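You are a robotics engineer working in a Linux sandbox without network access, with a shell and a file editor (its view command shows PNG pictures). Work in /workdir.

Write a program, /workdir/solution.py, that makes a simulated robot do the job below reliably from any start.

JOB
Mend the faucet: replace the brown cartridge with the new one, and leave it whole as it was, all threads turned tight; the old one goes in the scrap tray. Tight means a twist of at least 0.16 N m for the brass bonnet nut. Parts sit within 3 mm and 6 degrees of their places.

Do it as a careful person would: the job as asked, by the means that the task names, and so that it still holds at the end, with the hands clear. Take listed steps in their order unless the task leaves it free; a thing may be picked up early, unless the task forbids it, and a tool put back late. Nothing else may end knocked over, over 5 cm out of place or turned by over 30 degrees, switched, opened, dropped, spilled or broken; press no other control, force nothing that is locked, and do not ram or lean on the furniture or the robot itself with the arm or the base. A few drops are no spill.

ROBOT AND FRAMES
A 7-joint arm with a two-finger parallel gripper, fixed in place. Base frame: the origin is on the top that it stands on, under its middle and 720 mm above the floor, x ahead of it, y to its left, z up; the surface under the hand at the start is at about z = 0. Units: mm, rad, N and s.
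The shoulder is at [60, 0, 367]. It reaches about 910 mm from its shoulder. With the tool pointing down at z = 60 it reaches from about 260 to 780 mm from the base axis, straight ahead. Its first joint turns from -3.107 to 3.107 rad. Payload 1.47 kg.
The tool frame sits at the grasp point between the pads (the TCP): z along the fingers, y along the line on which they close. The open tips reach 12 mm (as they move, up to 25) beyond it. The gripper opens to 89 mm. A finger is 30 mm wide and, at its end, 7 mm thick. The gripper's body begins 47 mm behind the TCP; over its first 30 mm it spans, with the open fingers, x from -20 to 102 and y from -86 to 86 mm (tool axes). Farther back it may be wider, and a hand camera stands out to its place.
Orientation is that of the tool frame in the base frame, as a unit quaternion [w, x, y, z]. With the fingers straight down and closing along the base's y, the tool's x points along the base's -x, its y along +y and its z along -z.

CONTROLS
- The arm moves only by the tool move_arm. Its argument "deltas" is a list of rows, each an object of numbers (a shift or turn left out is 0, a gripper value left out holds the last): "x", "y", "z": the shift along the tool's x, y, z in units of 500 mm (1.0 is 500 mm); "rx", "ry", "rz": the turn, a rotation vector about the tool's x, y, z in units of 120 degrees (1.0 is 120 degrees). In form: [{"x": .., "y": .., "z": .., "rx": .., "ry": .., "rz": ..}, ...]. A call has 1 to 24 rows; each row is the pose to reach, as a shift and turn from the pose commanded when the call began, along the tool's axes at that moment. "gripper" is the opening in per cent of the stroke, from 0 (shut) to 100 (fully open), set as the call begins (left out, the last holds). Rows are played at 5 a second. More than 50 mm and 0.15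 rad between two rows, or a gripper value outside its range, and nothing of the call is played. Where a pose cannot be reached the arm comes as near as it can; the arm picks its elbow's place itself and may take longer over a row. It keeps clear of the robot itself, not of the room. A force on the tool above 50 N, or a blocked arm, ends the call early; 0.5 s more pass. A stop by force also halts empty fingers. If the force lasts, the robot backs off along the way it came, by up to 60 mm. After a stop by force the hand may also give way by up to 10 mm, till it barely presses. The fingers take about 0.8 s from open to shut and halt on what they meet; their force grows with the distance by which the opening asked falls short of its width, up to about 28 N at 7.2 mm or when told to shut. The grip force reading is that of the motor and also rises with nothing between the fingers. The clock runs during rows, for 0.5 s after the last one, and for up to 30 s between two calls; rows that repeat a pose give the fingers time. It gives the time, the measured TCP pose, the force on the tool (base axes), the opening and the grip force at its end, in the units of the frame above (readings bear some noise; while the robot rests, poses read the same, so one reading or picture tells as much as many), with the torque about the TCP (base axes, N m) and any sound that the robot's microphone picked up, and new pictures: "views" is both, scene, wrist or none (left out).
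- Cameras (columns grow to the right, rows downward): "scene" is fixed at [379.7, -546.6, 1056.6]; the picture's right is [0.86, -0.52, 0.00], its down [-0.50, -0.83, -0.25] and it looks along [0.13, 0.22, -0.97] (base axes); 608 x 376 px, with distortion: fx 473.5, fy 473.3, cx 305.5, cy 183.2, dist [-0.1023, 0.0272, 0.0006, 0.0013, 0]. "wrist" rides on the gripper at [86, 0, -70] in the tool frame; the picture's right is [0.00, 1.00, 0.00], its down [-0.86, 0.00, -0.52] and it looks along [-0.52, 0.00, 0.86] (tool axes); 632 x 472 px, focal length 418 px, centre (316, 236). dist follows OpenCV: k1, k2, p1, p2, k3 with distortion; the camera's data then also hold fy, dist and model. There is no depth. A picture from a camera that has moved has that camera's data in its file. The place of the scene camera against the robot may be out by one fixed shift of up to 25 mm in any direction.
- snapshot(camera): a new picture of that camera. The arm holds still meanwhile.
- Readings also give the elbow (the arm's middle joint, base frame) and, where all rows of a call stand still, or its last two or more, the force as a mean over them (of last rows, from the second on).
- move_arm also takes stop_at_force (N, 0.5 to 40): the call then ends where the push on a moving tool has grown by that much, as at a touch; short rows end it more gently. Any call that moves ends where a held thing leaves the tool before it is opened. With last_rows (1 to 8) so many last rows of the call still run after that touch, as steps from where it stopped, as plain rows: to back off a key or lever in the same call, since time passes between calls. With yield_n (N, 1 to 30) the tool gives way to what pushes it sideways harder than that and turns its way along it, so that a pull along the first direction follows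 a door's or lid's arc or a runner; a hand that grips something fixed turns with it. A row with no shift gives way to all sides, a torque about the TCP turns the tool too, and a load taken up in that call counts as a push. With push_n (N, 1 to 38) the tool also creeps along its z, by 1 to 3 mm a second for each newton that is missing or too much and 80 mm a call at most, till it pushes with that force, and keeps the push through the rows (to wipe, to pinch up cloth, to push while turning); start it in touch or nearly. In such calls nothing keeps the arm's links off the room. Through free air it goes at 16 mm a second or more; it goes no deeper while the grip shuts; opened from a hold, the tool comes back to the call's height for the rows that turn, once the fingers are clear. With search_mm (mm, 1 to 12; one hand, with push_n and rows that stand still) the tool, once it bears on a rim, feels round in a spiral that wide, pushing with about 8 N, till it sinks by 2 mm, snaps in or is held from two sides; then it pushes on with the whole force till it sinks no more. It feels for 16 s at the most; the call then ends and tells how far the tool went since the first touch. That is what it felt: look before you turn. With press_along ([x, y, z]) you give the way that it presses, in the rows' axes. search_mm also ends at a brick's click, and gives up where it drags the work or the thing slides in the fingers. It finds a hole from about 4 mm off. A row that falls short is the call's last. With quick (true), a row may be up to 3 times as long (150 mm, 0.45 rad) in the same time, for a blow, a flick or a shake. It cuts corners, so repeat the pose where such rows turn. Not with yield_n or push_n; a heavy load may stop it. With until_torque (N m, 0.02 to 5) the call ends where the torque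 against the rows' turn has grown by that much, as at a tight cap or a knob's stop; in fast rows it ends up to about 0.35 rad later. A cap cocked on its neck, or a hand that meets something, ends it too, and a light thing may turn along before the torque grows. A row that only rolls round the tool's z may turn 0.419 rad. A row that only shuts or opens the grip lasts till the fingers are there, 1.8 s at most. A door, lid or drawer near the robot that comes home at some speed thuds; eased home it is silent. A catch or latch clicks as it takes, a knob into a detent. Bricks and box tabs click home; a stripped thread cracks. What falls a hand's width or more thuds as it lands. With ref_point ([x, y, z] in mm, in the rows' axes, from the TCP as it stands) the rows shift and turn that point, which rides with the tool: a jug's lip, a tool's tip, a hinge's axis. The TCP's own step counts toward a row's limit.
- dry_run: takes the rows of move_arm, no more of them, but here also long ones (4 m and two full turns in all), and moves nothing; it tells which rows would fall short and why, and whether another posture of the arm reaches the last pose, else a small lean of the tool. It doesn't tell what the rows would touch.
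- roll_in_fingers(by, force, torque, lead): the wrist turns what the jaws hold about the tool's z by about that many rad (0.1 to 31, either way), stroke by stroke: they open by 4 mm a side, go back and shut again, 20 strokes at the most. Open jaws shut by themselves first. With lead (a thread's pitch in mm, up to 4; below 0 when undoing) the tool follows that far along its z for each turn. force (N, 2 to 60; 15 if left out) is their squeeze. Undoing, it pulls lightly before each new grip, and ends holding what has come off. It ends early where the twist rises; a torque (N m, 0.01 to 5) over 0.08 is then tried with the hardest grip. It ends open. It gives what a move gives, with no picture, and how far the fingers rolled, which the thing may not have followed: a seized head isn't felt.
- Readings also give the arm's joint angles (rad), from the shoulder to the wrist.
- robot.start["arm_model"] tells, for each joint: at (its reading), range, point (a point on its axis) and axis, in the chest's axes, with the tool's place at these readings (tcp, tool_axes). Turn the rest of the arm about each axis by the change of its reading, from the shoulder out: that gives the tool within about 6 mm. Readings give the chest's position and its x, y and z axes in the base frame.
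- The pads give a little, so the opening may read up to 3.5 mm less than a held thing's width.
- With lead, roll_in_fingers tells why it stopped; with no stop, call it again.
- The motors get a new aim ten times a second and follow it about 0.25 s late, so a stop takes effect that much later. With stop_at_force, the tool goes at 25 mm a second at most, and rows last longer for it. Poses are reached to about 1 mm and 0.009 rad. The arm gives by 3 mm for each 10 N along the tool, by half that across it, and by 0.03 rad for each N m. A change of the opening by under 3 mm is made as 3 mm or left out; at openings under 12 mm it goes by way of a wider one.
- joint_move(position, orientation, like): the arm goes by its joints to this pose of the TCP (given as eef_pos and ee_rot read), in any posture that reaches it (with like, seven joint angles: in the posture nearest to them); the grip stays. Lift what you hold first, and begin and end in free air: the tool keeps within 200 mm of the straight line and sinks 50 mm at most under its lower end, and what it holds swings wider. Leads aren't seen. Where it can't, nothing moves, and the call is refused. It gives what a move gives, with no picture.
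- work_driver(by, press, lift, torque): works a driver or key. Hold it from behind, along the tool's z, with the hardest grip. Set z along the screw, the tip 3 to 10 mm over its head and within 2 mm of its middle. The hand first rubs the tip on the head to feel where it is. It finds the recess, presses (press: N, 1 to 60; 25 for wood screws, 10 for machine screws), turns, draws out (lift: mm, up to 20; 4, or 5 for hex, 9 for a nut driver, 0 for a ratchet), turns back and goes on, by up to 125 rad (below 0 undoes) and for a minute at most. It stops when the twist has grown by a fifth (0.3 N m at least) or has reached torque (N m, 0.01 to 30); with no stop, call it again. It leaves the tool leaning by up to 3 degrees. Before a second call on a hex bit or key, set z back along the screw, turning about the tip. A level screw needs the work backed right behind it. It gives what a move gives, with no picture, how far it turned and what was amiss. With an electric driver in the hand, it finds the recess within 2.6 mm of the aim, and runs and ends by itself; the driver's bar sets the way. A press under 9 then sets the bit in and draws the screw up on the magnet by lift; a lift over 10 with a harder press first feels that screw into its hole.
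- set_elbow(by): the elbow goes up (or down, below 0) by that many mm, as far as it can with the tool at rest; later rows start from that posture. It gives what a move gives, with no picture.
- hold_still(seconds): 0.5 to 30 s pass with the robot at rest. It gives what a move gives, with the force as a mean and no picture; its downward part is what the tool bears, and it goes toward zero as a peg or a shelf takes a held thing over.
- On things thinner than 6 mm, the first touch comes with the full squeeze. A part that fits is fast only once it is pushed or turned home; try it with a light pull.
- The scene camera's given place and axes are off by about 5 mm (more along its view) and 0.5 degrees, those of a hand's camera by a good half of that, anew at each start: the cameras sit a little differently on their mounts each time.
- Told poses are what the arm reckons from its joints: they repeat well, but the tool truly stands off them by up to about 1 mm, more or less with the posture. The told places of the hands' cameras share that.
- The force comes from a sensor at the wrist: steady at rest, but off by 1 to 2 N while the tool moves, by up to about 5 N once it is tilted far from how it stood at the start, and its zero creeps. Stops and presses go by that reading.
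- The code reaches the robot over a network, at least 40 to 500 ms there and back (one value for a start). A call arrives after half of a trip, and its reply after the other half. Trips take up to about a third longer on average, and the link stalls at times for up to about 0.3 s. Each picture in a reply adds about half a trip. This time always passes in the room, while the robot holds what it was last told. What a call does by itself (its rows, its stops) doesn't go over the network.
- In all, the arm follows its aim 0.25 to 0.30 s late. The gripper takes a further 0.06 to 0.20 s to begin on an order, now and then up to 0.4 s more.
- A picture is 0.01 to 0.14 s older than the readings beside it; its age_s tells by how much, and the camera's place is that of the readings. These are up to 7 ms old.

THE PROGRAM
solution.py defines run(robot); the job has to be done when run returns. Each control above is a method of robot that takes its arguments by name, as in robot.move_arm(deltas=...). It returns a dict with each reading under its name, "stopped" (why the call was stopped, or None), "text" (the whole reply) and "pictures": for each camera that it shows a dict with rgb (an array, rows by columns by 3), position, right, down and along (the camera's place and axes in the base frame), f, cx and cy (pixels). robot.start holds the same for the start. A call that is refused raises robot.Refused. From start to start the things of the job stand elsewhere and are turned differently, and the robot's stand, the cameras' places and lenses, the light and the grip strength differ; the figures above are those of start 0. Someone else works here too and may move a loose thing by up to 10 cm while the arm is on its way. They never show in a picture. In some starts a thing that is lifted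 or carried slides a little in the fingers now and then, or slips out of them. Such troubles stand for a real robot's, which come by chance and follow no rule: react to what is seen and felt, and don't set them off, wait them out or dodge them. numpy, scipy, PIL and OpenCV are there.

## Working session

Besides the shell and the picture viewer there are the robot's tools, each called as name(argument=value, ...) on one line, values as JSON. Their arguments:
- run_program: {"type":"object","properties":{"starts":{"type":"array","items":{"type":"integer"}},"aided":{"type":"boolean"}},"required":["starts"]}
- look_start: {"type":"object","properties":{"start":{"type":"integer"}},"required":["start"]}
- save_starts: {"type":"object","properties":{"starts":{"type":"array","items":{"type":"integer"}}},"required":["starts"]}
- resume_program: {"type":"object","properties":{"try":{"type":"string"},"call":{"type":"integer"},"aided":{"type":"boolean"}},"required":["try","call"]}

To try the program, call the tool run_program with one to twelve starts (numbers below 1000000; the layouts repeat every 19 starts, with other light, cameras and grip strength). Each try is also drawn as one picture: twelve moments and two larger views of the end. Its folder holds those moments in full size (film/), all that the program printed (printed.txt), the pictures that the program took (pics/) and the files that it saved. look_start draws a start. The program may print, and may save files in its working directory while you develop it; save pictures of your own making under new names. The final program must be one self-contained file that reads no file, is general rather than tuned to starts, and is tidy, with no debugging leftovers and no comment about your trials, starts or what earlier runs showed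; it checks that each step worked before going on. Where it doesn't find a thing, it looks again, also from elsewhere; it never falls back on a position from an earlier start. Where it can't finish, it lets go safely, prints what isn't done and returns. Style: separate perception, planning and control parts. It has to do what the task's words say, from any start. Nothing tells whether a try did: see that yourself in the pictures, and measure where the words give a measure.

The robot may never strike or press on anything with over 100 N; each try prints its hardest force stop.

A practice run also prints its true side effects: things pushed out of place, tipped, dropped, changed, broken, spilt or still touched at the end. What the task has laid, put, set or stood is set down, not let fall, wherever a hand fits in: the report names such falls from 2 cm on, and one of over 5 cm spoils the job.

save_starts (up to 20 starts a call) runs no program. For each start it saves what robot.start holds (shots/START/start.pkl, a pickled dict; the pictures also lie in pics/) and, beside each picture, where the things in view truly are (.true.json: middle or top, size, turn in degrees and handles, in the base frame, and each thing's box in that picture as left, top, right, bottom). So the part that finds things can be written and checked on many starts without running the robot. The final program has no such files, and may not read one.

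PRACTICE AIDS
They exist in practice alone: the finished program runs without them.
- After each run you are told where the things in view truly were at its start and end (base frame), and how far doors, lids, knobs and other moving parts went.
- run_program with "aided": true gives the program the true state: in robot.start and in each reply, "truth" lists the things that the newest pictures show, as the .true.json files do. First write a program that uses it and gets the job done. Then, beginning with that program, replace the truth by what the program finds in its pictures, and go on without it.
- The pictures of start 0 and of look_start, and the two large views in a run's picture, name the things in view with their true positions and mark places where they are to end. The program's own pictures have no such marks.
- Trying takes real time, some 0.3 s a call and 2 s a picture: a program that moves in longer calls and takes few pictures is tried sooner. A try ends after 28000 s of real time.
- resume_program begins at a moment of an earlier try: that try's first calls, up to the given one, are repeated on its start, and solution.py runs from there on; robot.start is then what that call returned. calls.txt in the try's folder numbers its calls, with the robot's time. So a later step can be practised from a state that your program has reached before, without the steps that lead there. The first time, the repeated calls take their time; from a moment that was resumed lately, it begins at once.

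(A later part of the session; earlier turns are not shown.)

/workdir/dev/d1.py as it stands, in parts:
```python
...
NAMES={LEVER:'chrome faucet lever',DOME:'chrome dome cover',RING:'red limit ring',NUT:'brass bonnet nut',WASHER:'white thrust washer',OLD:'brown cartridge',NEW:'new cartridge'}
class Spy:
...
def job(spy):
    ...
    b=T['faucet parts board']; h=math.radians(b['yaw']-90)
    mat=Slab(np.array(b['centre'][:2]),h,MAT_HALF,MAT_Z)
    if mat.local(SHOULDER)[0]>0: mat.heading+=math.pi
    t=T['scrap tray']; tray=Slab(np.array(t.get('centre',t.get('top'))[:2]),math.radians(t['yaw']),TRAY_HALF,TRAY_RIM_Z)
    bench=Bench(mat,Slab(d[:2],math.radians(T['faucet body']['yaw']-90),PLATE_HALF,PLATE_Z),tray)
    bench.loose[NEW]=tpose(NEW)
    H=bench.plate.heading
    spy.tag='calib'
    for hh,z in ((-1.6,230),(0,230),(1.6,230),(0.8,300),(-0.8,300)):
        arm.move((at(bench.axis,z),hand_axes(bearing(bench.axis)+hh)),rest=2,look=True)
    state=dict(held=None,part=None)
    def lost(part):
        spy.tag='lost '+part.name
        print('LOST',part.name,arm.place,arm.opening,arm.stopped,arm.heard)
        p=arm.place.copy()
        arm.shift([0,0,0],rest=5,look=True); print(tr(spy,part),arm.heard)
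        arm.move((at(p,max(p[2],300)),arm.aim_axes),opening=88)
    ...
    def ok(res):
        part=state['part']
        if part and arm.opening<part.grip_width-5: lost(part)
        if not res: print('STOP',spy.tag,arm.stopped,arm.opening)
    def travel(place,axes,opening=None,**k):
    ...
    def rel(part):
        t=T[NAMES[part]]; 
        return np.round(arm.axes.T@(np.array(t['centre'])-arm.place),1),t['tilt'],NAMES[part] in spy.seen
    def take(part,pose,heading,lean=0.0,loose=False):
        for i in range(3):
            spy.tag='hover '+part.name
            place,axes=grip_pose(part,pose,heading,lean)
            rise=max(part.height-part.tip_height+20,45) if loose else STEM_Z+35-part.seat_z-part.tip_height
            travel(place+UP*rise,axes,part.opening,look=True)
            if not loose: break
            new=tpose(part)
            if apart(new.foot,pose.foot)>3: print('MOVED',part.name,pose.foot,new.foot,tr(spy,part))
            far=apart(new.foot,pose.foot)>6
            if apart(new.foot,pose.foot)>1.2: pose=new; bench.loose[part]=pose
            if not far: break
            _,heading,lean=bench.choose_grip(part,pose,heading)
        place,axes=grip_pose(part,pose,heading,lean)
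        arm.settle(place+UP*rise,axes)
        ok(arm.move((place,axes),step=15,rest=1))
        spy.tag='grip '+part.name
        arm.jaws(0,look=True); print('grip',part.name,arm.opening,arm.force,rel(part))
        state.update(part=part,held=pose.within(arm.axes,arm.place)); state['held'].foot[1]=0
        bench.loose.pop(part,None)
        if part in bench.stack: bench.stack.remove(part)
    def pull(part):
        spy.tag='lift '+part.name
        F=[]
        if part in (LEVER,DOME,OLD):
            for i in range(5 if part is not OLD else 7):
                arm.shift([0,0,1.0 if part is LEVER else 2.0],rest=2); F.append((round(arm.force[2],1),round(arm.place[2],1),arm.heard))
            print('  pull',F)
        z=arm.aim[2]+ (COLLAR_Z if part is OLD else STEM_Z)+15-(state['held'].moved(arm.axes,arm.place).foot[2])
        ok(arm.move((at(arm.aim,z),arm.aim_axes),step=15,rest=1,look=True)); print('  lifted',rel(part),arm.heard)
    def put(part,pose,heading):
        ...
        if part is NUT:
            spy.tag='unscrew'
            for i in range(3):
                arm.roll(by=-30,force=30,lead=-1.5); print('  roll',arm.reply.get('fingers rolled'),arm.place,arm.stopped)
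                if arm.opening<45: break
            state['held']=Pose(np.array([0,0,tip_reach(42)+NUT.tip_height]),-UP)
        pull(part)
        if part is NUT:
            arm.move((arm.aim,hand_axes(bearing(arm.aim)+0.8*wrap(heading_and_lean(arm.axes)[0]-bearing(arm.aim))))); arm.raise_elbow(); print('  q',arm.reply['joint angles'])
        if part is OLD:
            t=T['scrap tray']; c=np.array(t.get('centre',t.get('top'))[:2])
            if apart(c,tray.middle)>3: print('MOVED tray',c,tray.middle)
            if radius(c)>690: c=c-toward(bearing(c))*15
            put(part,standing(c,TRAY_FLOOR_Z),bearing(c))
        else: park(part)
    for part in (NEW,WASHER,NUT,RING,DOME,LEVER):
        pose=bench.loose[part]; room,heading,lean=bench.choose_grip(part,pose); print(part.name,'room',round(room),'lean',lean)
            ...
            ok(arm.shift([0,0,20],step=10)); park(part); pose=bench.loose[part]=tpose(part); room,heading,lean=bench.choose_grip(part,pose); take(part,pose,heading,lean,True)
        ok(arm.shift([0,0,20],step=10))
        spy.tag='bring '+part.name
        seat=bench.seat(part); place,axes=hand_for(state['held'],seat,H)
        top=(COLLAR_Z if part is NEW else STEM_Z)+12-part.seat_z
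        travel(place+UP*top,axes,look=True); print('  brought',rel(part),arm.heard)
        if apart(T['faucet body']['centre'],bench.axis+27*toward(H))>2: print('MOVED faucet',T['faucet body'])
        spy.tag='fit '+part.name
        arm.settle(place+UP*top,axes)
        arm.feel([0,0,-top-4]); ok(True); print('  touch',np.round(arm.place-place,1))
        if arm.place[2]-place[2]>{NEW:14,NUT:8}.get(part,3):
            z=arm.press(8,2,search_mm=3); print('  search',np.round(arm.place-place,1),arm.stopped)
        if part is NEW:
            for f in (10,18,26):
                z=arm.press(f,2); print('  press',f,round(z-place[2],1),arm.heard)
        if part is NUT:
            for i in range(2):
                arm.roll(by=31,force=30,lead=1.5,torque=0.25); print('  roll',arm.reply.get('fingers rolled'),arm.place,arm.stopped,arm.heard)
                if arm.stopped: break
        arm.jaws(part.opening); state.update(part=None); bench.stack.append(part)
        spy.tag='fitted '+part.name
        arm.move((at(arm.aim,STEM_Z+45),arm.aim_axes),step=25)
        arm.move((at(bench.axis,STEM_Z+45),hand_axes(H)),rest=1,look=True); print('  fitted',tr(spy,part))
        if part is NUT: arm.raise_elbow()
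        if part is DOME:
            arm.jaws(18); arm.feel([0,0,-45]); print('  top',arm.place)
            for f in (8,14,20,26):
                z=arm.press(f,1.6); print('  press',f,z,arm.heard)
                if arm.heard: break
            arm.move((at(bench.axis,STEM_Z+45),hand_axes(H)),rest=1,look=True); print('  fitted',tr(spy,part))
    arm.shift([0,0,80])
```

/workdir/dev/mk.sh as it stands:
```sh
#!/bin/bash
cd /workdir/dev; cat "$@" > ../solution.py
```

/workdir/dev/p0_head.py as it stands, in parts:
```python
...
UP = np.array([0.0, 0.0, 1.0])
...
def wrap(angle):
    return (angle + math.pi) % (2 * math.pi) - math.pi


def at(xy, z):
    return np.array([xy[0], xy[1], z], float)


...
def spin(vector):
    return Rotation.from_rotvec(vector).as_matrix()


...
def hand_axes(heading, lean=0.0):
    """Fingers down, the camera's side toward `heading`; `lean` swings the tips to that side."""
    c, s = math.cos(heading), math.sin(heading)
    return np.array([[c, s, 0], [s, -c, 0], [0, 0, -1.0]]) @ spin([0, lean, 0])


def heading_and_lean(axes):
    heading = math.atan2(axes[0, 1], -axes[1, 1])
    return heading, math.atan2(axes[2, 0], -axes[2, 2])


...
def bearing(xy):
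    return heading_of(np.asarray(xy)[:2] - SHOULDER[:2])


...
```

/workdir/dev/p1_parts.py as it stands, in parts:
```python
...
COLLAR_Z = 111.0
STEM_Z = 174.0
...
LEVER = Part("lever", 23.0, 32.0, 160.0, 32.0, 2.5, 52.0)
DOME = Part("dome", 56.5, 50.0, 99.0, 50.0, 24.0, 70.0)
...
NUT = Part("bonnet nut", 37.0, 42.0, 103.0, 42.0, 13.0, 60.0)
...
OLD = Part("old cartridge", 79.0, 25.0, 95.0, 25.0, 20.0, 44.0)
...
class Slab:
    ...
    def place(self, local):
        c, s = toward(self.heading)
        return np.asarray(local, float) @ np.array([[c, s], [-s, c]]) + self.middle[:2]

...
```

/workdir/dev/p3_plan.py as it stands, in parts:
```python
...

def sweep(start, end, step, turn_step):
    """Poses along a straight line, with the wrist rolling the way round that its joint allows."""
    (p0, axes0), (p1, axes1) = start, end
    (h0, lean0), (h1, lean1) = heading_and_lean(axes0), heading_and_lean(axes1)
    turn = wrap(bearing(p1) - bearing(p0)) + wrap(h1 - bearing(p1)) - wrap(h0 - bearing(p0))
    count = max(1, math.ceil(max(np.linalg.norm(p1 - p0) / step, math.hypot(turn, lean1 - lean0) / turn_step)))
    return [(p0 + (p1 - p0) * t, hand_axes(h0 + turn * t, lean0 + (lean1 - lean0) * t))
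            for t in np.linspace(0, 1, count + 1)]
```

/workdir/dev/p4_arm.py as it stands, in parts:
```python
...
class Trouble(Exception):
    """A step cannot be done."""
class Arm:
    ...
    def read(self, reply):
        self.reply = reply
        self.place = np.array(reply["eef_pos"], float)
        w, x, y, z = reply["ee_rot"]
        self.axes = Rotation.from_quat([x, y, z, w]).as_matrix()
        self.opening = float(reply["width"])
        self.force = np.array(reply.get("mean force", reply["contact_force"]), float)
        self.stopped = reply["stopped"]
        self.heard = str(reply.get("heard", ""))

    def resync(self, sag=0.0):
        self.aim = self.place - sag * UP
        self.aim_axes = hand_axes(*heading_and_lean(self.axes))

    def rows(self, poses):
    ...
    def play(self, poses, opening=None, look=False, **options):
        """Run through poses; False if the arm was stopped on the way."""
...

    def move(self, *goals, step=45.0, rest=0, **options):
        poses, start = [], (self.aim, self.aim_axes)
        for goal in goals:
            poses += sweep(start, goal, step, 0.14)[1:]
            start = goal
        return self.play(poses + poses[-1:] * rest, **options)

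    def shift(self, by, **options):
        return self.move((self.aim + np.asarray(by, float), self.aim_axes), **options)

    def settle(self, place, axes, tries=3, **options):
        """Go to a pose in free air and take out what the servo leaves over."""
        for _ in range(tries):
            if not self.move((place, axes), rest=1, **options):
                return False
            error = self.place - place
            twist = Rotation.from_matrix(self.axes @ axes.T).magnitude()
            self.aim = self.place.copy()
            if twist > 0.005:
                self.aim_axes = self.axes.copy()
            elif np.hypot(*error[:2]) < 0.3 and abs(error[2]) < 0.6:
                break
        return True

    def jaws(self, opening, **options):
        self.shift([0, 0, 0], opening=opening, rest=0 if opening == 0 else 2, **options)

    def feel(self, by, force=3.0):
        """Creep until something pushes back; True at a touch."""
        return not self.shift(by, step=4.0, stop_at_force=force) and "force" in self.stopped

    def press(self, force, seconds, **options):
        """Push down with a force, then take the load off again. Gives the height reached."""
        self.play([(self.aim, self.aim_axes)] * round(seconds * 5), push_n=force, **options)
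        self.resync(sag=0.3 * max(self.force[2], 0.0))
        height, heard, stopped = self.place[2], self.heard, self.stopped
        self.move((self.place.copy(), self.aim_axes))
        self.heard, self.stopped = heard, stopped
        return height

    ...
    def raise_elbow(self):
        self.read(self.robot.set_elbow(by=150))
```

View /tmp/a.png

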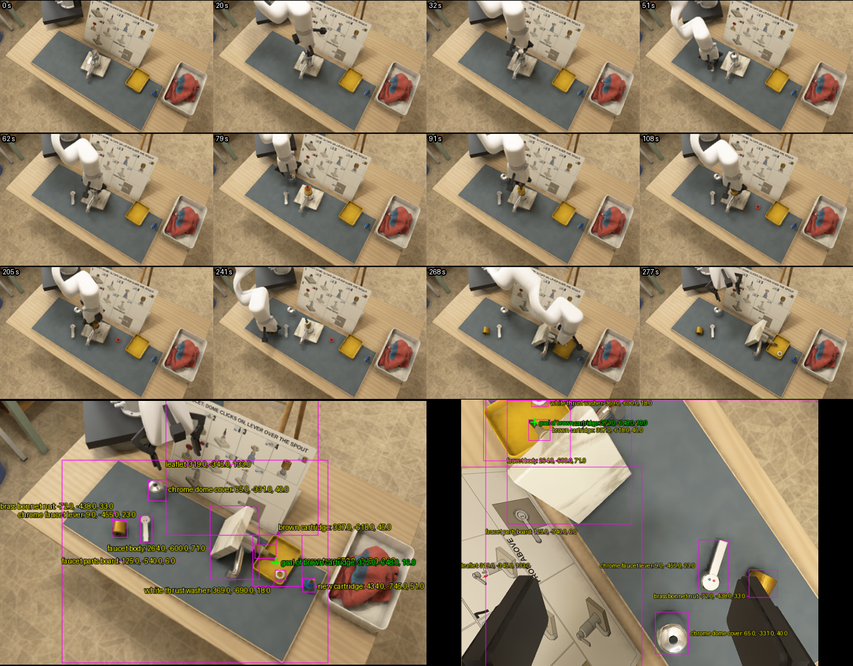

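```bash
cd /workdir/runs/012_start3; awk '{print}' log.txt | sed -E 's/\{[^}]*\}//; s/F\[.*q\[/q[/' | sed -n '1,14p;22,24p;26,28p;38,41p;63,66p' | cut -c1-200
```

```text
1  move_arm  t0.9 p[116.6, -346.6, 440.2] q[-1.529, -0.433, 0.094, 2.133, 0.04, 1.44, 1.693] []
2 survey move_arm  t5.0 p[387.4, -685.9, 337.7] q[-1.41, 0.698, 0.414, 1.288, -0.396, 0.672, 0.209] []
3 survey move_arm  t7.0 p[277.8, -580.1, 337.7] q[-1.667, 0.199, 0.468, 2.014, -0.199, 0.41, 0.143] []
4 survey move_arm  t9.2 p[142.4, -449.0, 337.4] q[-1.73, -0.379, 0.358, 2.588, 0.319, 0.375, -0.237] []
5 calib move_arm  t13.1 p[149.0, -486.0, 229.8] q[-2.18, 0.29, 0.833, 2.084, -0.279, 0.88, 1.803] []
6 calib move_arm  t16.6 p[149.0, -486.5, 229.6] q[-2.445, 0.442, 1.141, 2.068, -0.504, 0.942, 0.361] []
7 calib move_arm  t20.3 p[148.6, -486.4, 230.0] q[-2.592, 0.712, 1.382, 2.035, -0.803, 1.107, -1.044] []
8 calib move_arm  t22.7 p[149.3, -486.0, 300.4] q[-2.646, 0.478, 1.428, 1.967, -0.525, 1.157, -0.417] []
9 calib move_arm  t26.3 p[149.0, -486.3, 299.9] q[-2.443, 0.239, 1.126, 1.983, -0.244, 1.07, 0.979] []
10 hover lever move_arm  t28.7 p[149.2, -486.1, 233.0] q[-2.361, 0.368, 1.038, 2.068, -0.398, 0.923, 1.093] []
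11 hover lever move_arm  t29.9 p[149.3, -486.2, 233.4] q[-2.361, 0.367, 1.04, 2.068, -0.398, 0.923, 1.093] []
12 hover lever move_arm  t31.0 p[148.1, -485.8, 234.5] q[-2.367, 0.363, 1.042, 2.07, -0.394, 0.923, 1.087] []
13 hover lever move_arm  t32.3 p[149.3, -486.3, 233.2] q[-2.361, 0.367, 1.038, 2.068, -0.398, 0.923, 1.093] []
14 hover lever move_arm  t34.0 p[149.5, -484.9, 187.7] q[-2.274, 0.447, 0.934, 2.105, -0.49, 0.826, 1.155] []
22 carry lever move_arm  t46.7 p[12.2, -424.7, 55.5] q[-2.33, 0.56, 0.559, 2.335, -0.764, 0.424, 0.559] []
23 carry lever move_arm  t48.7 p[12.3, -424.9, 40.2] q[-2.286, 0.6, 0.506, 2.318, -0.805, 0.396, 0.59] ["stopped in row 6: the force on the tool changed by as much as was asked; the commanded pose now
24 put lever move_arm  t50.5 p[12.3, -425.0, 40.1] q[-2.286, 0.602, 0.506, 2.318, -0.805, 0.396, 0.59] []
26 hover dome move_arm  t54.7 p[149.2, -485.4, 232.1] q[-2.243, 0.307, 0.902, 2.079, -0.307, 0.894, 1.033] []
27 hover dome move_arm  t55.9 p[149.0, -485.4, 232.1] q[-2.244, 0.305, 0.902, 2.08, -0.307, 0.894, 1.033] []
28 hover dome move_arm  t57.0 p[148.5, -486.4, 232.0] q[-2.241, 0.309, 0.901, 2.075, -0.309, 0.895, 1.033] []
38 carry dome move_arm  t74.1 p[65.1, -329.3, 73.1] q[-2.244, 0.276, 0.553, 2.705, -0.63, 0.248, 0.468] []
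39 carry dome move_arm  t76.1 p[64.6, -329.3, 57.8] q[-2.15, 0.335, 0.436, 2.681, -0.738, 0.209, 0.552] ["stopped in row 6: the force on the tool changed by as much as was asked; the commanded pose no
40 put dome move_arm  t77.8 p[64.6, -329.3, 57.8] q[-2.15, 0.335, 0.435, 2.681, -0.74, 0.209, 0.553] []
41 put dome move_arm  t79.4 p[64.7, -329.1, 110.6] q[-2.438, 0.089, 0.838, 2.751, -0.206, 0.339, 0.154] []
63 lift bonnet nut set_elbow  t209.7 p[150.4, -484.9, 226.1] q[-2.512, 1.682, 1.909, 1.979, -1.543, 1.929, -3.061] ['out of reach, approached as far as the arm can: row 1']
64 carry bonnet nut move_arm  t210.9 p[150.6, -484.8, 226.1] q[-2.51, 1.684, 1.909, 1.979, -1.543, 1.929, -3.061] ['out of reach, approached as far as the arm can: row 2 (row 2: joint 7 at its end (1 
65 carry bonnet nut move_arm  t212.9 p[150.5, -484.5, 204.6] q[-2.522, 1.731, 1.881, 2.002, -1.593, 1.92, -3.065] []
66 put bonnet nut move_arm  t214.6 p[150.6, -484.4, 204.3] q[-2.522, 1.731, 1.881, 2.002, -1.593, 1.92, -3.056] []
```

```bash
cd /workdir/dev; python - <<'EOF'
s=open('p3_plan.py').read()
s=s.replace('''def sweep(start, end, step, turn_step):
    """Poses along a straight line, with the wrist rolling the way round that its joint allows."""
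    (p0, axes0), (p1, axes1) = start, end
    (h0, lean0), (h1, lean1) = heading_and_lean(axes0), heading_and_lean(axes1)
    turn = wrap(bearing(p1) - bearing(p0)) + wrap(h1 - bearing(p1)) - wrap(h0 - bearing(p0))
''','''def sweep(start, end, step, turn_step, wrist_roll=0.0):
    """Poses along a straight line, with the wrist rolling the way round that its last joint allows."""
    (p0, axes0), (p1, axes1) = start, end
    (h0, lean0), (h1, lean1) = heading_and_lean(axes0), heading_and_lean(axes1)
    turn = wrap(h1 - h0)
    if abs(turn) > 0.05:
        wound = wrap(h0 - bearing(p0) + wrist_roll) - wrist_roll
        turn = wrap(bearing(p1) - bearing(p0)) + wrap(h1 - bearing(p1)) - wound
''')
open('p3_plan.py','w').write(s)
s=open('p4_arm.py').read()
s=s.replace('''        self.opening = float(reply["width"])
''','''        self.opening = float(reply["width"])
        self.wrist_roll = float(reply["joint angles"][6])
''')
s=s.replace('''        self.aim = self.place - sag * UP
        self.aim_axes = hand_axes(*heading_and_lean(self.axes))
''','''        """Take the measured pose for the commanded one, which is not known after some stops."""
        self.aim = self.place - sag * UP
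        self.aim_axes = self.axes.copy()
        self.readings = 0

    def learn(self):
        """Blend a reading taken in free air into the estimate of the commanded pose."""
        self.readings += 1
        gain = max(1.0 / self.readings, 0.25)
        self.aim = self.aim + gain * (self.place - self.aim)
        self.aim_axes = spin(gain * Rotation.from_matrix(self.axes @ self.aim_axes.T).as_rotvec()) @ self.aim_axes
''')
s=s.replace('''        poses, start = [], (self.aim, self.aim_axes)
        for goal in goals:
            poses += sweep(start, goal, step, 0.14)[1:]
            start = goal
        return self.play(poses + poses[-1:] * rest, **options)

    def shift(self, by, **options):
        return self.move((self.aim + np.asarray(by, float), self.aim_axes), **options)
''','''        poses, start, roll = [], (self.aim, self.aim_axes), self.wrist_roll
        for goal in goals:
            poses += sweep(start, goal, step, 0.14, roll)[1:]
            if abs(wrap(heading_and_lean(goal[1])[0] - heading_and_lean(start[1])[0])) > 0.05:
                roll = 0.0
            start = goal
        done = self.play(poses + poses[-1:] * rest, **options)
        if done and free:
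            self.learn()
        return done

    def shift(self, by, step=45.0, rest=0, **options):
        """Move in a straight line, with the hand's axes just as they are."""
        by = np.asarray(by, float)
        count = max(1, math.ceil(np.linalg.norm(by) / step))
        poses = [(self.aim + by * (i + 1) / count, self.aim_axes) for i in range(count)]
        return self.play(poses + poses[-1:] * rest, **options)
''').replace("def move(self, *goals, step=45.0, rest=0, **options):","def move(self, *goals, step=45.0, rest=0, free=True, **options):")
a=s.index('    def settle('); b=s.index('    def jaws(')
s=s[:a]+s[b:]
s=s.replace("self.move((self.place.copy(), self.aim_axes))","self.shift(self.place - self.aim)")
open('p4_arm.py','w').write(s)
s=open('d1.py').read()
s=s.replace("        arm.settle(place+UP*rise,axes)\n        ok(arm.move((place,axes),step=15,rest=1))","        ok(arm.move((place+UP*rise,axes),(place,axes),step=15,rest=1))")
s=s.replace("        arm.settle(place+UP*top,axes)\n        arm.feel([0,0,-top-4]); ok(True); print('  touch',np.round(arm.place-place,1))",
"        ok(arm.move((place+UP*(top-8),axes),rest=1)); print('  pre',np.round(arm.place-place,1)); arm.feel([0,0,-top+4]); ok(True); print('  touch',np.round(arm.place-place,1))")
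s=s.replace("if not res: print('STOP',spy.tag,arm.stopped,arm.opening)","if not res: print('STOP',spy.tag,arm.stopped,arm.opening); raise Trouble('stop')")
s=s.replace("arm.move((arm.aim,hand_axes(bearing(arm.aim)+0.8*wrap(heading_and_lean(arm.axes)[0]-bearing(arm.aim))))); arm.raise_elbow(); print('  q',arm.reply['joint angles'])","ok(arm.move((arm.aim,hand_axes(H)))); print('  q',arm.reply['joint angles'])")
s=s.replace("        if part is NUT: arm.raise_elbow()\n","")
s=s.replace("""        if part in (LEVER,DOME,OLD):
            for i in range(5 if part is not OLD else 7):
                arm.shift([0,0,1.0 if part is LEVER else 2.0],rest=2); F.append((round(arm.force[2],1),round(arm.place[2],1),arm.heard))""","""        if part in (DOME,OLD):
            for i in range(4 if part is not OLD else 6):
                arm.shift([0,0,2.0],rest=2); F.append((round(float(arm.force[2]),1),round(float(arm.place[2]),1),arm.heard))""")
s=s.replace("arm.jaws(0,look=True); print('grip',part.name,arm.opening,arm.force,rel(part))","arm.jaws(0,look=True); print('grip',part.name,arm.opening,arm.reply['grasp_force'],arm.force,rel(part))\n        if abs(arm.opening-(part.grip_width if not lean else 25))>2: raise Trouble('grip')")
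s=s.replace("for hh,z in ((-1.6,230),(0,230),(1.6,230),(0.8,300),(-0.8,300)):","for hh,z in ((-1.6,230),(0,300),(1.6,230)):")
s=s.replace("ok(arm.move((at(arm.aim,z),arm.aim_axes),step=15,rest=1,look=True)); print('  lifted',rel(part),arm.heard)","ok(arm.move((at(arm.aim,z+5),arm.aim_axes),step=15,rest=1,look=True)); print('  lifted',rel(part),arm.heard)\n        if T[NAMES[part]]['foot_top_z'][0]<(COLLAR_Z if part is OLD else STEM_Z)+2: raise Trouble('not clear')")
open('d1.py','w').write(s)
EOF
./mk.sh p0_head.py p1_parts.py p3_plan.py p4_arm.py d1.py; python -m py_compile ../solution.py
```

```text
(no output)
```

run_program(starts=[3,1,18,5], aided=true)

```text
start 3: the program ran to its end; ended at 588 s after 169 calls; force stops 0; side effects: none; picture: runs/013_start3/film.png
truly, at the start (base frame, mm): faucet body middle [133.0, -508.0, 62.0], turned -36.0 degrees; new cartridge middle [433.0, -745.0, 52.0], turned 140.0 degrees; chrome faucet lever middle [131.0, -510.0, 169.0], turned -36.0 degrees; chrome dome cover middle [149.0, -486.0, 127.0], turned -36.0 degrees; scrap tray top [368.0, -645.0, 16.0], turned 41.0 degrees; leaflet middle [319.0, -345.0, 133.0], turned -45.0 degrees
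truly, at the end (base frame, mm): faucet body middle [135.0, -507.0, 62.0], turned -35.0 degrees; chrome faucet lever middle [131.0, -506.0, 170.0], turned -38.0 degrees; chrome dome cover middle [150.0, -484.0, 129.0], turned -32.0 degrees; brown cartridge middle [362.0, -632.0, 56.0], turned 25.0 degrees; scrap tray top [368.0, -645.0, 16.0], turned 41.0 degrees; faucet parts board middle [125.0, -540.0, 6.0], turned -45.0 degrees; leaflet middle [319.0, -345.0, 133.0], turned -45.0 degrees; scrap tray middle [368.0, -645.0, 25.0], turned 41.0 degrees
y([ 0.2, -0.2, 22.9]), 0, True)
  brought (array([-0.2, -0.9, 22.8]), 0, True) 
  pre [-0.  -0.7 46.9]
  touch [ 0.2 -0.2 17.1]
  search [ 0.5  2.4 -0.6] None
  fitted ([149.0, -484.0, 133.0], -37.0, 0, [131.0, 136.0], True)
bonnet nut room 20 lean 0.0
grip bonnet nut 42.1 27.4 [ 0.26 -0.03 -0.07] (array([-0.3, -0.6, 17.9]), 0, True)
  brought (array([-1. , -0.4, 17.8]), 0, True) 
  pre [-0.3  0.1 74.2]
  touch [-0.2  0.3 11.3]
  search [0.9 1.  3.2] None
  roll 18.151 [ 150.6 -484.3  141.5] None 
  roll 0.541 [ 150.6 -484.2  141.7] the twist at the wrist rose to the torque asked for 
  fitted ([151.0, -484.0, 122.0], -32.0, 0, [103.0, 140.0], True)
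limit ring room 20 lean 0.0
grip limit ring 27.3 28.0 [ 0.27 -0.32  0.01] (array([ 0.7, -0.3, 23. ]), 0, True)
  brought (array([ 0. , -0.3, 23.2]), 0, True) 
MOVED faucet {'name': 'faucet body', 'centre': [135.0, -507.0, 62.0], 'size': [150.0, 185.0, 99.0], 'yaw': -35.0, 'tilt': 0, 'foot_top_z': [12.0, 111.0]}
  pre [-0.3 -0.3 37.7]
  touch [ 0.5 -0.2  9.6]
  search [0.  2.5 3.1] stopped in row 10: it sank and bears again, or is held from two sides; the commanded pose is now the measured one
  fitted ([149.0, -484.0, 144.0], -20.0, 0, [140.0, 148.0], True)
dome room 20 lean 0.0
grip dome 49.9 27.5 [ 0.19 -0.19  0.22] (array([ 1.2, -0.5, 18.4]), 0, True)
  brought (array([ 0.8, -0.6, 17.8]), 0, True) 
MOVED faucet {'name': 'faucet body', 'centre': [135.0, -507.0, 62.0], 'size': [150.0, 185.0, 99.0], 'yaw': -35.0, 'tilt': 0, 'foot_top_z': [12.0, 111.0]}
  pre [-0.   0.4 79.1]
  touch [-0.   0.4 40.3]
  search [ 0.5  0.9 22.6] stopped in row 10: it sank and bears again, or is held from two sides; the commanded pose is now the measured one
  fitted ([149.0, -486.0, 149.0], -35.0, 6, [118.0, 180.0], True)
  top [ 149.1 -486.8  202.8]
  press 8 202.4 
  press 14 202.3 
  press 20 202.2 
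  press 26 202.1 
  fitted ([151.0, -484.0, 129.0], -32.0, 0, [100.0, 157.0], True)
lever room 20 lean 0.0
grip lever 32.0 27.9 [ 0.22 -0.12  0.13] (array([30. ,  0.4, 17. ]), 0, True)
  brought (array([28.8,  0.1, 16.3]), 0, True) 
MOVED faucet {'name': 'faucet body', 'centre': [135.0, -507.0, 62.0], 'size': [150.0, 185.0, 99.0], 'yaw': -35.0, 'tilt': 0, 'foot_top_z': [12.0, 111.0]}
  pre [ 0.  -0.4 18. ]
  touch [ 0.4 -0.  13.3]
  search [-0.3  4.   1.5] stopped in row 10: it sank and bears again, or is held from two sides; the commanded pose is now the measured one
  fitted ([131.0, -506.0, 170.0], -38.0, 3, [157.0, 184.0], True)

start 1: the program ran to its end; ended at 532 s after 152 calls; force stops 0; side effects: none; picture: runs/013_start1/film.png
truly, at the start (base frame, mm): faucet body middle [218.0, -298.0, 62.0], turned 12.0 degrees; new cartridge middle [742.0, -166.0, 52.0], turned 132.0 degrees; chrome faucet lever middle [218.0, -300.0, 169.0], turned 12.0 degrees; chrome dome cover middle [212.0, -271.0, 127.0], turned 12.0 degrees; scrap tray top [588.0, -371.0, 16.0], turned 151.0 degrees
truly, at the end (base frame, mm): faucet body middle [218.0, -298.0, 62.0], turned 12.0 degrees; chrome faucet lever middle [217.0, -302.0, 169.0], turned 12.0 degrees; chrome dome cover middle [212.0, -271.0, 127.0], turned 12.0 degrees; brown cartridge middle [588.0, -371.0, 56.0], turned 46.0 degrees; scrap tray top [588.0, -371.0, 16.0], turned 151.0 degrees; faucet parts board middle [468.0, -294.0, 6.0], turned 1.0 degrees; leaflet middle [470.0, -18.0, 133.0], turned 0.0 degrees
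'), (-7.3, 144.5, ''), (-7.8, 146.8, ''), (-6.2, 149.4, ''), (-6.2, 150.7, '')]
  lifted (array([-0.1, -0. ,  6.4]), 0, True) 
  carried (array([-0.3,  0.2,  6.3]), 0, True) 
  touch -0.1
  put [ 588. -371.   16.] ([588.0, -371.0, 56.0], 46.0, 0, [16.0, 95.0], True)
new cartridge room 20 lean 0.0
grip new cartridge 15.9 26.2 [-0.11  0.04 -1.17] (array([ 0. , -0.3, 22. ]), 1, True)
  brought (array([-0.4, -0.3, 22.2]), 1, True) 
  pre [-0.3 -0.3 19.9]
  touch [-0.2 -0.8 12.3]
  press 10 11.0 
  press 18 6.1 
  press 26 0.1 
  fitted ([213.0, -274.0, 135.0], 67.0, 4, [95.0, 176.0], True)
washer room 20 lean 0.0
grip washer 28.9 26.7 [-0.06 -0.21 -0.72] (array([-0.3, -0.5, 22.7]), 0, True)
  brought (array([-0.2, -0.1, 23.1]), 0, True) 
  pre [ 0.5  0.3 47.4]
  touch [ 0.8 -0.3 40.8]
  search [-1.4 -2.9  0.9] stopped in row 10: it sank and bears again, or is held from two sides; the commanded pose is now the measured one
  fitted ([211.0, -274.0, 134.0], 11.0, 3, [130.0, 137.0], True)
bonnet nut room 20 lean 0.0
grip bonnet nut 41.6 27.6 [-0.32 -0.15 -0.6 ] (array([ 0.2, -0.5, 17.2]), 0, True)
  brought (array([-0.1, -0.2, 18. ]), 0, True) 
  pre [-0.4  0.2 74.9]
  touch [ 0.2  0.1 13.2]
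  search [ 0.3 -0.8  3.8] None
  roll 18.151 [ 211.8 -271.   139.3] None 
  roll 0.349 [ 212.  -271.   139.5] the twist at the wrist rose to the torque asked for 
  fitted ([212.0, -271.0, 122.0], -128.0, 0, [103.0, 140.0], True)
limit ring room 20 lean 0.0
grip limit ring 28.1 26.5 [-0.08  0.1  -0.63] (array([ 1.6, -0.3, 21.8]), 0, True)
  brought (array([ 1.6,  0.6, 21.9]), 0, True) 
  pre [-0.2  0.2 37.9]
  touch [ 0.1 -0.2  0.3]
  fitted ([212.0, -272.0, 144.0], 12.0, 0, [140.0, 148.0], True)
dome room 20 lean 0.0
grip dome 50.0 26.8 [-0.51  0.75  0.49] (array([ 0.1, -0.2, 19.1]), 0, True)
  brought (array([-0.4,  0.4, 18.5]), 0, True) 
  pre [ 0.4  0.7 78.9]
  touch [ 0.2 -0.3  1.4]
  fitted ([212.0, -271.0, 129.0], 12.0, 0, [100.0, 157.0], True)
  top [ 212.5 -271.3  181.7]
  press 8 181.2 
  press 14 180.0 snap
  fitted ([212.0, -271.0, 127.0], 12.0, 0, [99.0, 156.0], True)
lever room 20 lean 0.0
grip lever 32.1 26.7 [-0.32 -0.12 -0.53] (array([29.4,  0. , 15.2]), 0, True)
  brought (array([30.1, -0.4, 17.6]), 4, True) 
  pre [-0.6  0.7 18.5]
  touch [-0.4  0.2 12.9]
  search [-1.3 -1.5  1.7] stopped in row 10: it sank and bears again, or is held from two sides; the commanded pose is now the measured one
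  fitted ([217.0, -302.0, 169.0], 12.0, 5, [153.0, 185.0], True)

start 18: the program ran to its end; ended at 513 s after 158 calls; force stops 0; side effects: none; picture: runs/013_start18/film.png
truly, at the start (base frame, mm): faucet body middle [330.0, 224.0, 62.0], turned 136.0 degrees; new cartridge middle [246.0, 779.0, 52.0], turned -141.0 degrees; chrome faucet lever middle [331.0, 225.0, 169.0], turned 136.0 degrees; chrome dome cover middle [311.0, 204.0, 127.0], turned 136.0 degrees; scrap tray top [315.0, 568.0, 16.0], turned 77.0 degrees; faucet parts board middle [322.0, 461.0, 6.0], turned 91.0 degrees; scrap tray middle [315.0, 568.0, 25.0], turned 77.0 degrees; leaflet middle [35.0, 510.0, 133.0], turned 90.0 degrees
truly, at the end (base frame, mm): faucet body middle [330.0, 223.0, 62.0], turned 136.0 degrees; chrome faucet lever middle [332.0, 225.0, 170.0], turned 136.0 degrees; chrome dome cover middle [311.0, 204.0, 127.0], turned 135.0 degrees; brown cartridge middle [315.0, 568.0, 56.0], turned 147.0 degrees; scrap tray top [315.0, 568.0, 16.0], turned 77.0 degrees; faucet parts board middle [322.0, 462.0, 6.0], turned 91.0 degrees
t [315. 568.  16.] ([315.0, 568.0, 56.0], 147.0, 0, [16.0, 95.0], True)
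new cartridge room 20 lean 0.5
grip new cartridge 24.8 27.4 [ 0.08 -0.35  0.3 ] (array([ 7.3, -0.3,  1.3]), 0, True)
  carried (array([ 3.5, -1. ,  7.8]), 1, True) 
  touch 7.0
  put [214. 629.  12.] ([214.0, 629.0, 52.0], -139.0, 0, [12.0, 91.0], True)
grip new cartridge 16.0 27.5 [-0.21 -0.09  0.15] (array([-0. , -0.4, 22. ]), 0, True)
  brought (array([-0.4, -0.2, 22.6]), 0, True) 
  pre [-0.1 -0.4 20.4]
  touch [ 0.8  0.4 11.8]
  press 10 7.8 
  press 18 0.6 
  press 26 -0.7 
  fitted ([312.0, 205.0, 135.0], -170.0, 2, [95.0, 175.0], True)
washer room 20 lean 0.0
grip washer 28.8 28.1 [-0.1   0.2   0.44] (array([-0.6, -0.1, 22.9]), 0, True)
  brought (array([-0.4,  0.1, 23.8]), 0, True) 
  pre [-0.1 -0.4 47.1]
  touch [ 0.  -0.2 18.8]
  search [-2.   2.1  2.6] stopped in row 10: it sank and bears again, or is held from two sides; the commanded pose is now the measured one
  fitted ([309.0, 206.0, 134.0], 154.0, 3, [130.0, 137.0], True)
bonnet nut room 20 lean 0.0
grip bonnet nut 42.0 27.6 [-0.29 -0.2   0.31] (array([-0. , -0.2, 17.6]), 0, True)
  brought (array([-0.1,  0.2, 18.1]), 0, True) 
  pre [ 0.  -0.4 75.1]
  touch [ 0.5 -0.8 14. ]
  search [-0.3 -0.2  6.5] stopped in row 10: it sank and bears again, or is held from two sides; the commanded pose is now the measured one
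  roll 19.024 [311.  204.  141.3] None 
  roll 1.937 [311.3 203.1 140.7] the twist at the wrist rose to the torque asked for 
  fitted ([311.0, 204.0, 122.0], -159.0, 0, [103.0, 140.0], True)
limit ring room 20 lean 0.0
grip limit ring 27.2 28.1 [-0.18  0.2   0.03] (array([-0.1, -0.2, 22.2]), 0, True)
  brought (array([-0.2,  0. , 21.7]), 0, True) 
  pre [ 0.8 -0.1 38.5]
  touch [ 0.7 -0.1  0.4]
  fitted ([311.0, 204.0, 144.0], 148.0, 0, [140.0, 148.0], True)
dome room 20 lean 0.0
grip dome 50.0 28.0 [-0.04  0.12  0.27] (array([-0.9, -0.5, 18.4]), 0, True)
  brought (array([-0.8, -0. , 18.2]), 0, True) 
  pre [ 0.4 -0.1 79.9]
  touch [0.5 0.3 1.2]
  fitted ([311.0, 204.0, 129.0], 136.0, 0, [100.0, 157.0], True)
  top [311.5 204.3 181.5]
  press 8 181.1 
  press 14 180.7 
  press 20 180.2 snap
  fitted ([311.0, 204.0, 127.0], 135.0, 0, [99.0, 156.0], True)
lever room 20 lean 0.0
grip lever 32.1 28.4 [-0.33  0.05  0.25] (array([29.1, -0.9, 14.8]), 0, True)
  brought (array([28.6, -0.7, 15.5]), 1, True) 
  pre [ 0.1  0.4 18.3]
  touch [0.6 0.8 0.6]
  fitted ([332.0, 225.0, 170.0], 136.0, 4, [155.0, 184.0], True)

start 5: the program ran to its end; ended at 516 s after 156 calls; force stops 0; side effects: none; picture: runs/013_start5/film.png
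truly, at the start (base frame, mm): faucet body middle [18.0, -479.0, 62.0], turned -71.0 degrees; new cartridge middle [299.0, -783.0, 52.0], turned -54.0 degrees; chrome faucet lever middle [16.0, -480.0, 169.0], turned -71.0 degrees; chrome dome cover middle [44.0, -470.0, 127.0], turned -71.0 degrees; scrap tray top [342.0, -673.0, 16.0], turned 14.0 degrees; leaflet middle [319.0, -345.0, 133.0], turned -45.0 degrees; white guest towel middle [505.0, -39.0, 176.0], its own corners [[419.0, 31.0, 60.0], [574.0, -122.0, 59.0], [592.0, -107.0, 88.0], [436.0, 45.0, 88.0]], 11% lying open
truly, at the end (base frame, mm): faucet body middle [18.0, -479.0, 62.0], turned -71.0 degrees; chrome faucet lever middle [15.0, -480.0, 170.0], turned -72.0 degrees; chrome dome cover middle [44.0, -470.0, 127.0], turned -71.0 degrees; brown cartridge middle [336.0, -660.0, 56.0], turned 23.0 degrees; scrap tray top [342.0, -673.0, 16.0], turned 14.0 degrees; faucet parts board middle [107.0, -547.0, 6.0], turned -43.0 degrees; leaflet middle [319.0, -345.0, 133.0], turned -45.0 degrees
([-0.2, -0.2,  5.1]), 1, True)
  pull [(-4.7, 140.1, ''), (-8.7, 140.3, ''), (-12.4, 140.7, ''), (-13.0, 142.2, ''), (-12.7, 144.4, ''), (-12.2, 145.4, '')]
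  lifted (array([-0.1,  0.5,  5.4]), 1, True) 
  carried (array([-0.5,  0.9,  5.4]), 1, True) 
  touch -0.3
  put [ 336. -659.   16.] ([336.0, -660.0, 56.0], 23.0, 0, [16.0, 95.0], True)
new cartridge room 20 lean 0.5
grip new cartridge 24.8 28.5 [ 0.56 -0.61 -0.05] (array([7.5, 0.6, 0.8]), 1, True)
  carried (array([7.1, 0.6, 0.3]), 1, True) 
  touch -0.2
  put [ 260. -566.   12.] ([260.0, -566.0, 52.0], -52.0, 0, [12.0, 91.0], True)
grip new cartridge 15.7 27.8 [-0.28 -0.73 -0.09] (array([ 0.2, -0.1, 22.2]), 0, True)
  brought (array([ 0.5,  0.7, 22.2]), 0, True) 
  pre [ 0.1  0.2 20.4]
  touch [ 0.5 -0.6 11.7]
  press 10 6.8 
  press 18 -0.2 
  press 26 -1.2 
  fitted ([44.0, -471.0, 135.0], -143.0, 0, [95.0, 174.0], True)
washer room 20 lean 0.0
grip washer 28.9 27.9 [-0.04 -0.28  0.  ] (array([ 0. , -0.1, 22. ]), 1, True)
  brought (array([ 0.8, -0.2, 22.2]), 1, True) 
  pre [ 0.4  0.9 46.3]
  touch [ 0.1 -0.1 -0.3]
  fitted ([44.0, -470.0, 134.0], -63.0, 1, [131.0, 136.0], True)
bonnet nut room 20 lean 0.0
grip bonnet nut 42.1 28.4 [-0.03 -0.14  0.03] (array([-0.3, -0.6, 17.4]), 0, True)
  brought (array([-0.4,  0.4, 17.4]), 0, True) 
  pre [ 0.6 -0.3 74.8]
  touch [-0.1 -0.7  4.6]
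  roll 17.279 [  44.1 -470.6  140.2] None 
  roll 2.95 [  44.1 -470.2  139.9] the twist at the wrist rose to the torque asked for 
  fitted ([44.0, -470.0, 122.0], 25.0, 0, [103.0, 140.0], True)
limit ring room 20 lean 0.0
grip limit ring 28.1 27.7 [ 0.14 -0.54 -0.01] (array([ 0.4, -0.1, 21.8]), 0, True)
  brought (array([ 0.8, -0. , 21.6]), 0, True) 
  pre [ 0.1  0.6 37.9]
  touch [0.4 0.2 0.6]
  fitted ([44.0, -470.0, 144.0], -71.0, 0, [140.0, 148.0], True)
dome room 20 lean 0.0
grip dome 50.0 28.1 [ 0.36 -0.95  0.4 ] (array([ 1.2, -0.2, 18.8]), 0, True)
  brought (array([ 1.8,  0.1, 17.8]), 0, True) 
  pre [-0.5  0.3 79.1]
  touch [ 0.3 -0.3  1.2]
  fitted ([44.0, -470.0, 129.0], -71.0, 0, [100.0, 157.0], True)
  top [  43.5 -470.1  181.5]
  press 8 181.3 
  press 14 180.8 
  press 20 180.4 snap
  fitted ([44.0, -470.0, 127.0], -71.0, 0, [99.0, 156.0], True)
lever room 20 lean 0.0
grip lever 32.1 27.8 [-0.05 -0.69 -0.11] (array([30.5,  1.2, 16.2]), 0, True)
  brought (array([29.8,  0.6, 16.7]), 0, True) 
  pre [-0.3  0.  18. ]
  touch [ 0.2 -1.   0.1]
  fitted ([15.0, -480.0, 170.0], -72.0, 3, [156.0, 184.0], True)
```

```bash
ls -ld --time-style=full-iso /workdir/runs/* | tail -4
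```

```text
drwxr-xr-x 4 agent agent 4096 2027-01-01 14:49:10.114694101 +0000 /workdir/runs/013_start1
drwxr-xr-x 4 agent agent 4096 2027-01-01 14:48:00.398691946 +0000 /workdir/runs/013_start18
drwxr-xr-x 4 agent agent 4096 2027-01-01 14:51:58.742699315 +0000 /workdir/runs/013_start3
drwxr-xr-x 4 agent agent 4096 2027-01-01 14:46:38.482689413 +0000 /workdir/runs/013_start5
```

```bash
cd /workdir/runs; for d in 013_*; do echo == $d; grep -E "MOVED [^f]|LOST|pull|roll -|STOP" $d/printed.txt | cut -c1-170; done; echo; grep -A14 "^new cartridge room" 013_start3/printed.txt; grep -h "fit new" 013_start1/log.txt | sed -E 's/ q\[.*\] \[/ [/' | cut -c1-200
```

```text
== 013_start1
  pull [(-1.5, 148.2, 'pop'), (-0.6, 150.3, ''), (-0.8, 152.2, ''), (-0.9, 154.5, '')]
  roll -15.551 [ 212.4 -271.7  144.9] None
  roll -3.316 [ 212.5 -271.3  151. ] it has come off its thread and is still held
  pull [(-6.5, 140.6, ''), (-8.0, 142.3, ''), (-7.3, 144.5, ''), (-7.8, 146.8, ''), (-6.2, 149.4, ''), (-6.2, 150.7, '')]
== 013_start18
  pull [(-4.2, 146.5, ''), (-8.6, 146.5, ''), (-0.2, 151.1, 'pop'), (-0.1, 153.3, '')]
  roll -15.202 [311.  203.7 143.6] None
  roll -9.425 [311.6 203.5 150.3] it has come off its thread and is still held
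  pull [(-5.7, 139.9, ''), (-10.0, 140.3, ''), (-12.4, 141.8, ''), (-12.1, 143.5, ''), (-12.2, 145.9, ''), (-8.7, 148.5, '')]
== 013_start3
  pull [(-5.3, 145.5, ''), (-1.2, 149.8, 'pop'), (-0.4, 151.7, ''), (-0.5, 153.3, '')]
  roll -16.773 [ 149.3 -486.8  143.2] None
  roll -6.283 [ 149.5 -485.9  149.9] it has come off its thread and is still held
  pull [(-4.5, 140.2, ''), (-9.9, 140.2, ''), (-12.7, 141.0, ''), (-15.1, 141.1, ''), (-16.2, 142.5, ''), (-16.1, 144.9, '')]
== 013_start5
  pull [(-0.5, 147.8, 'pop'), (-0.6, 149.8, ''), (-0.8, 151.5, ''), (-0.5, 153.3, '')]
  roll -14.155 [  44.1 -470.4  143.8] None
  roll -6.109 [  44.2 -470.8  149.4] it has come off its thread and is still held
  pull [(-4.7, 140.1, ''), (-8.7, 140.3, ''), (-12.4, 140.7, ''), (-13.0, 142.2, ''), (-12.7, 144.4, ''), (-12.2, 145.4, '')]

new cartridge room 20 lean 0.65
grip new cartridge 24.6 28.0 [-0.1   0.11 -0.48] (array([10.5, -0.4,  2. ]), 1, True)
  carried (array([ 9.7, -0.5,  1.6]), 1, True) 
  touch -0.2
  put [ 224. -639.   12.] ([224.0, -638.0, 52.0], 93.0, 0, [12.0, 91.0], True)
grip new cartridge 15.6 28.0 [-0.14 -0.14 -0.2 ] (array([ 0.8,  0.1, 22.4]), 0, True)
  brought (array([ 0.3, -0.4, 22.5]), 1, True) 
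  pre [ 0.5  0.  20. ]
  touch [ 0.2  0.8 14.2]
  search [0.9 1.9 5.7] None
  press 10 5.6 
  press 18 3.4 
  press 26 -1.0 
  fitted ([149.0, -485.0, 135.0], 39.0, 1, [95.0, 174.0], True)
washer room 20 lean 0.0
76 fit new cartridge move_arm {} t264.2 p[211.7, -271.3, 176.9] F[0.0, 0.2, -1.3] M[-0.02, -0.01, 0.01] w15.9 g27.1 []
77 fit new cartridge move_arm {'stop_at_force': 3.0} t265.8 p[211.8, -271.8, 169.3] F[-0.1, -0.1, -0.5] M[0.0, 0.02, 0.01] w15.9 g27.1 ["stopped in row 4: the force on the tool changed by as much as w
78 fit new cartridge move_arm {'push_n': 10} t268.6 p[212.8, -272.6, 168.0] F[-2.5, 1.0, 8.2] M[0.05, 0.06, 0.02] w15.9 g27.1 []
79 fit new cartridge move_arm {} t269.6 p[212.8, -272.6, 168.1] F[-1.2, -0.7, 3.2] M[-0.02, 0.05, 0.02] w15.9 g27.3 []
80 fit new cartridge move_arm {'push_n': 18} t272.4 p[213.1, -273.6, 163.1] F[-2.5, 3.4, 17.6] M[0.18, 0.1, 0.01] w15.9 g27.1 []
81 fit new cartridge move_arm {} t273.4 p[213.1, -273.6, 163.2] F[0.2, -1.0, 5.0] M[0.04, 0.01, -0.01] w15.9 g26.8 []
82 fit new cartridge move_arm {'push_n': 26} t276.2 p[213.3, -273.9, 157.1] F[-4.3, 6.8, 25.2] M[0.17, 0.12, -0.01] w15.9 g26.4 []
83 fit new cartridge move_arm {} t277.3 p[213.2, -273.8, 157.2] F[1.0, 0.2, 9.1] M[0.08, 0.03, -0.01] w15.9 g27.5 []
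84 fit new cartridge move_arm {'gripper': 45.04504504504504} t279.5 p[213.2, -273.8, 157.3] F[-0.2, -0.1, -0.8] M[0.03, -0.03, 0.0] w39.7 g0.0 []
```

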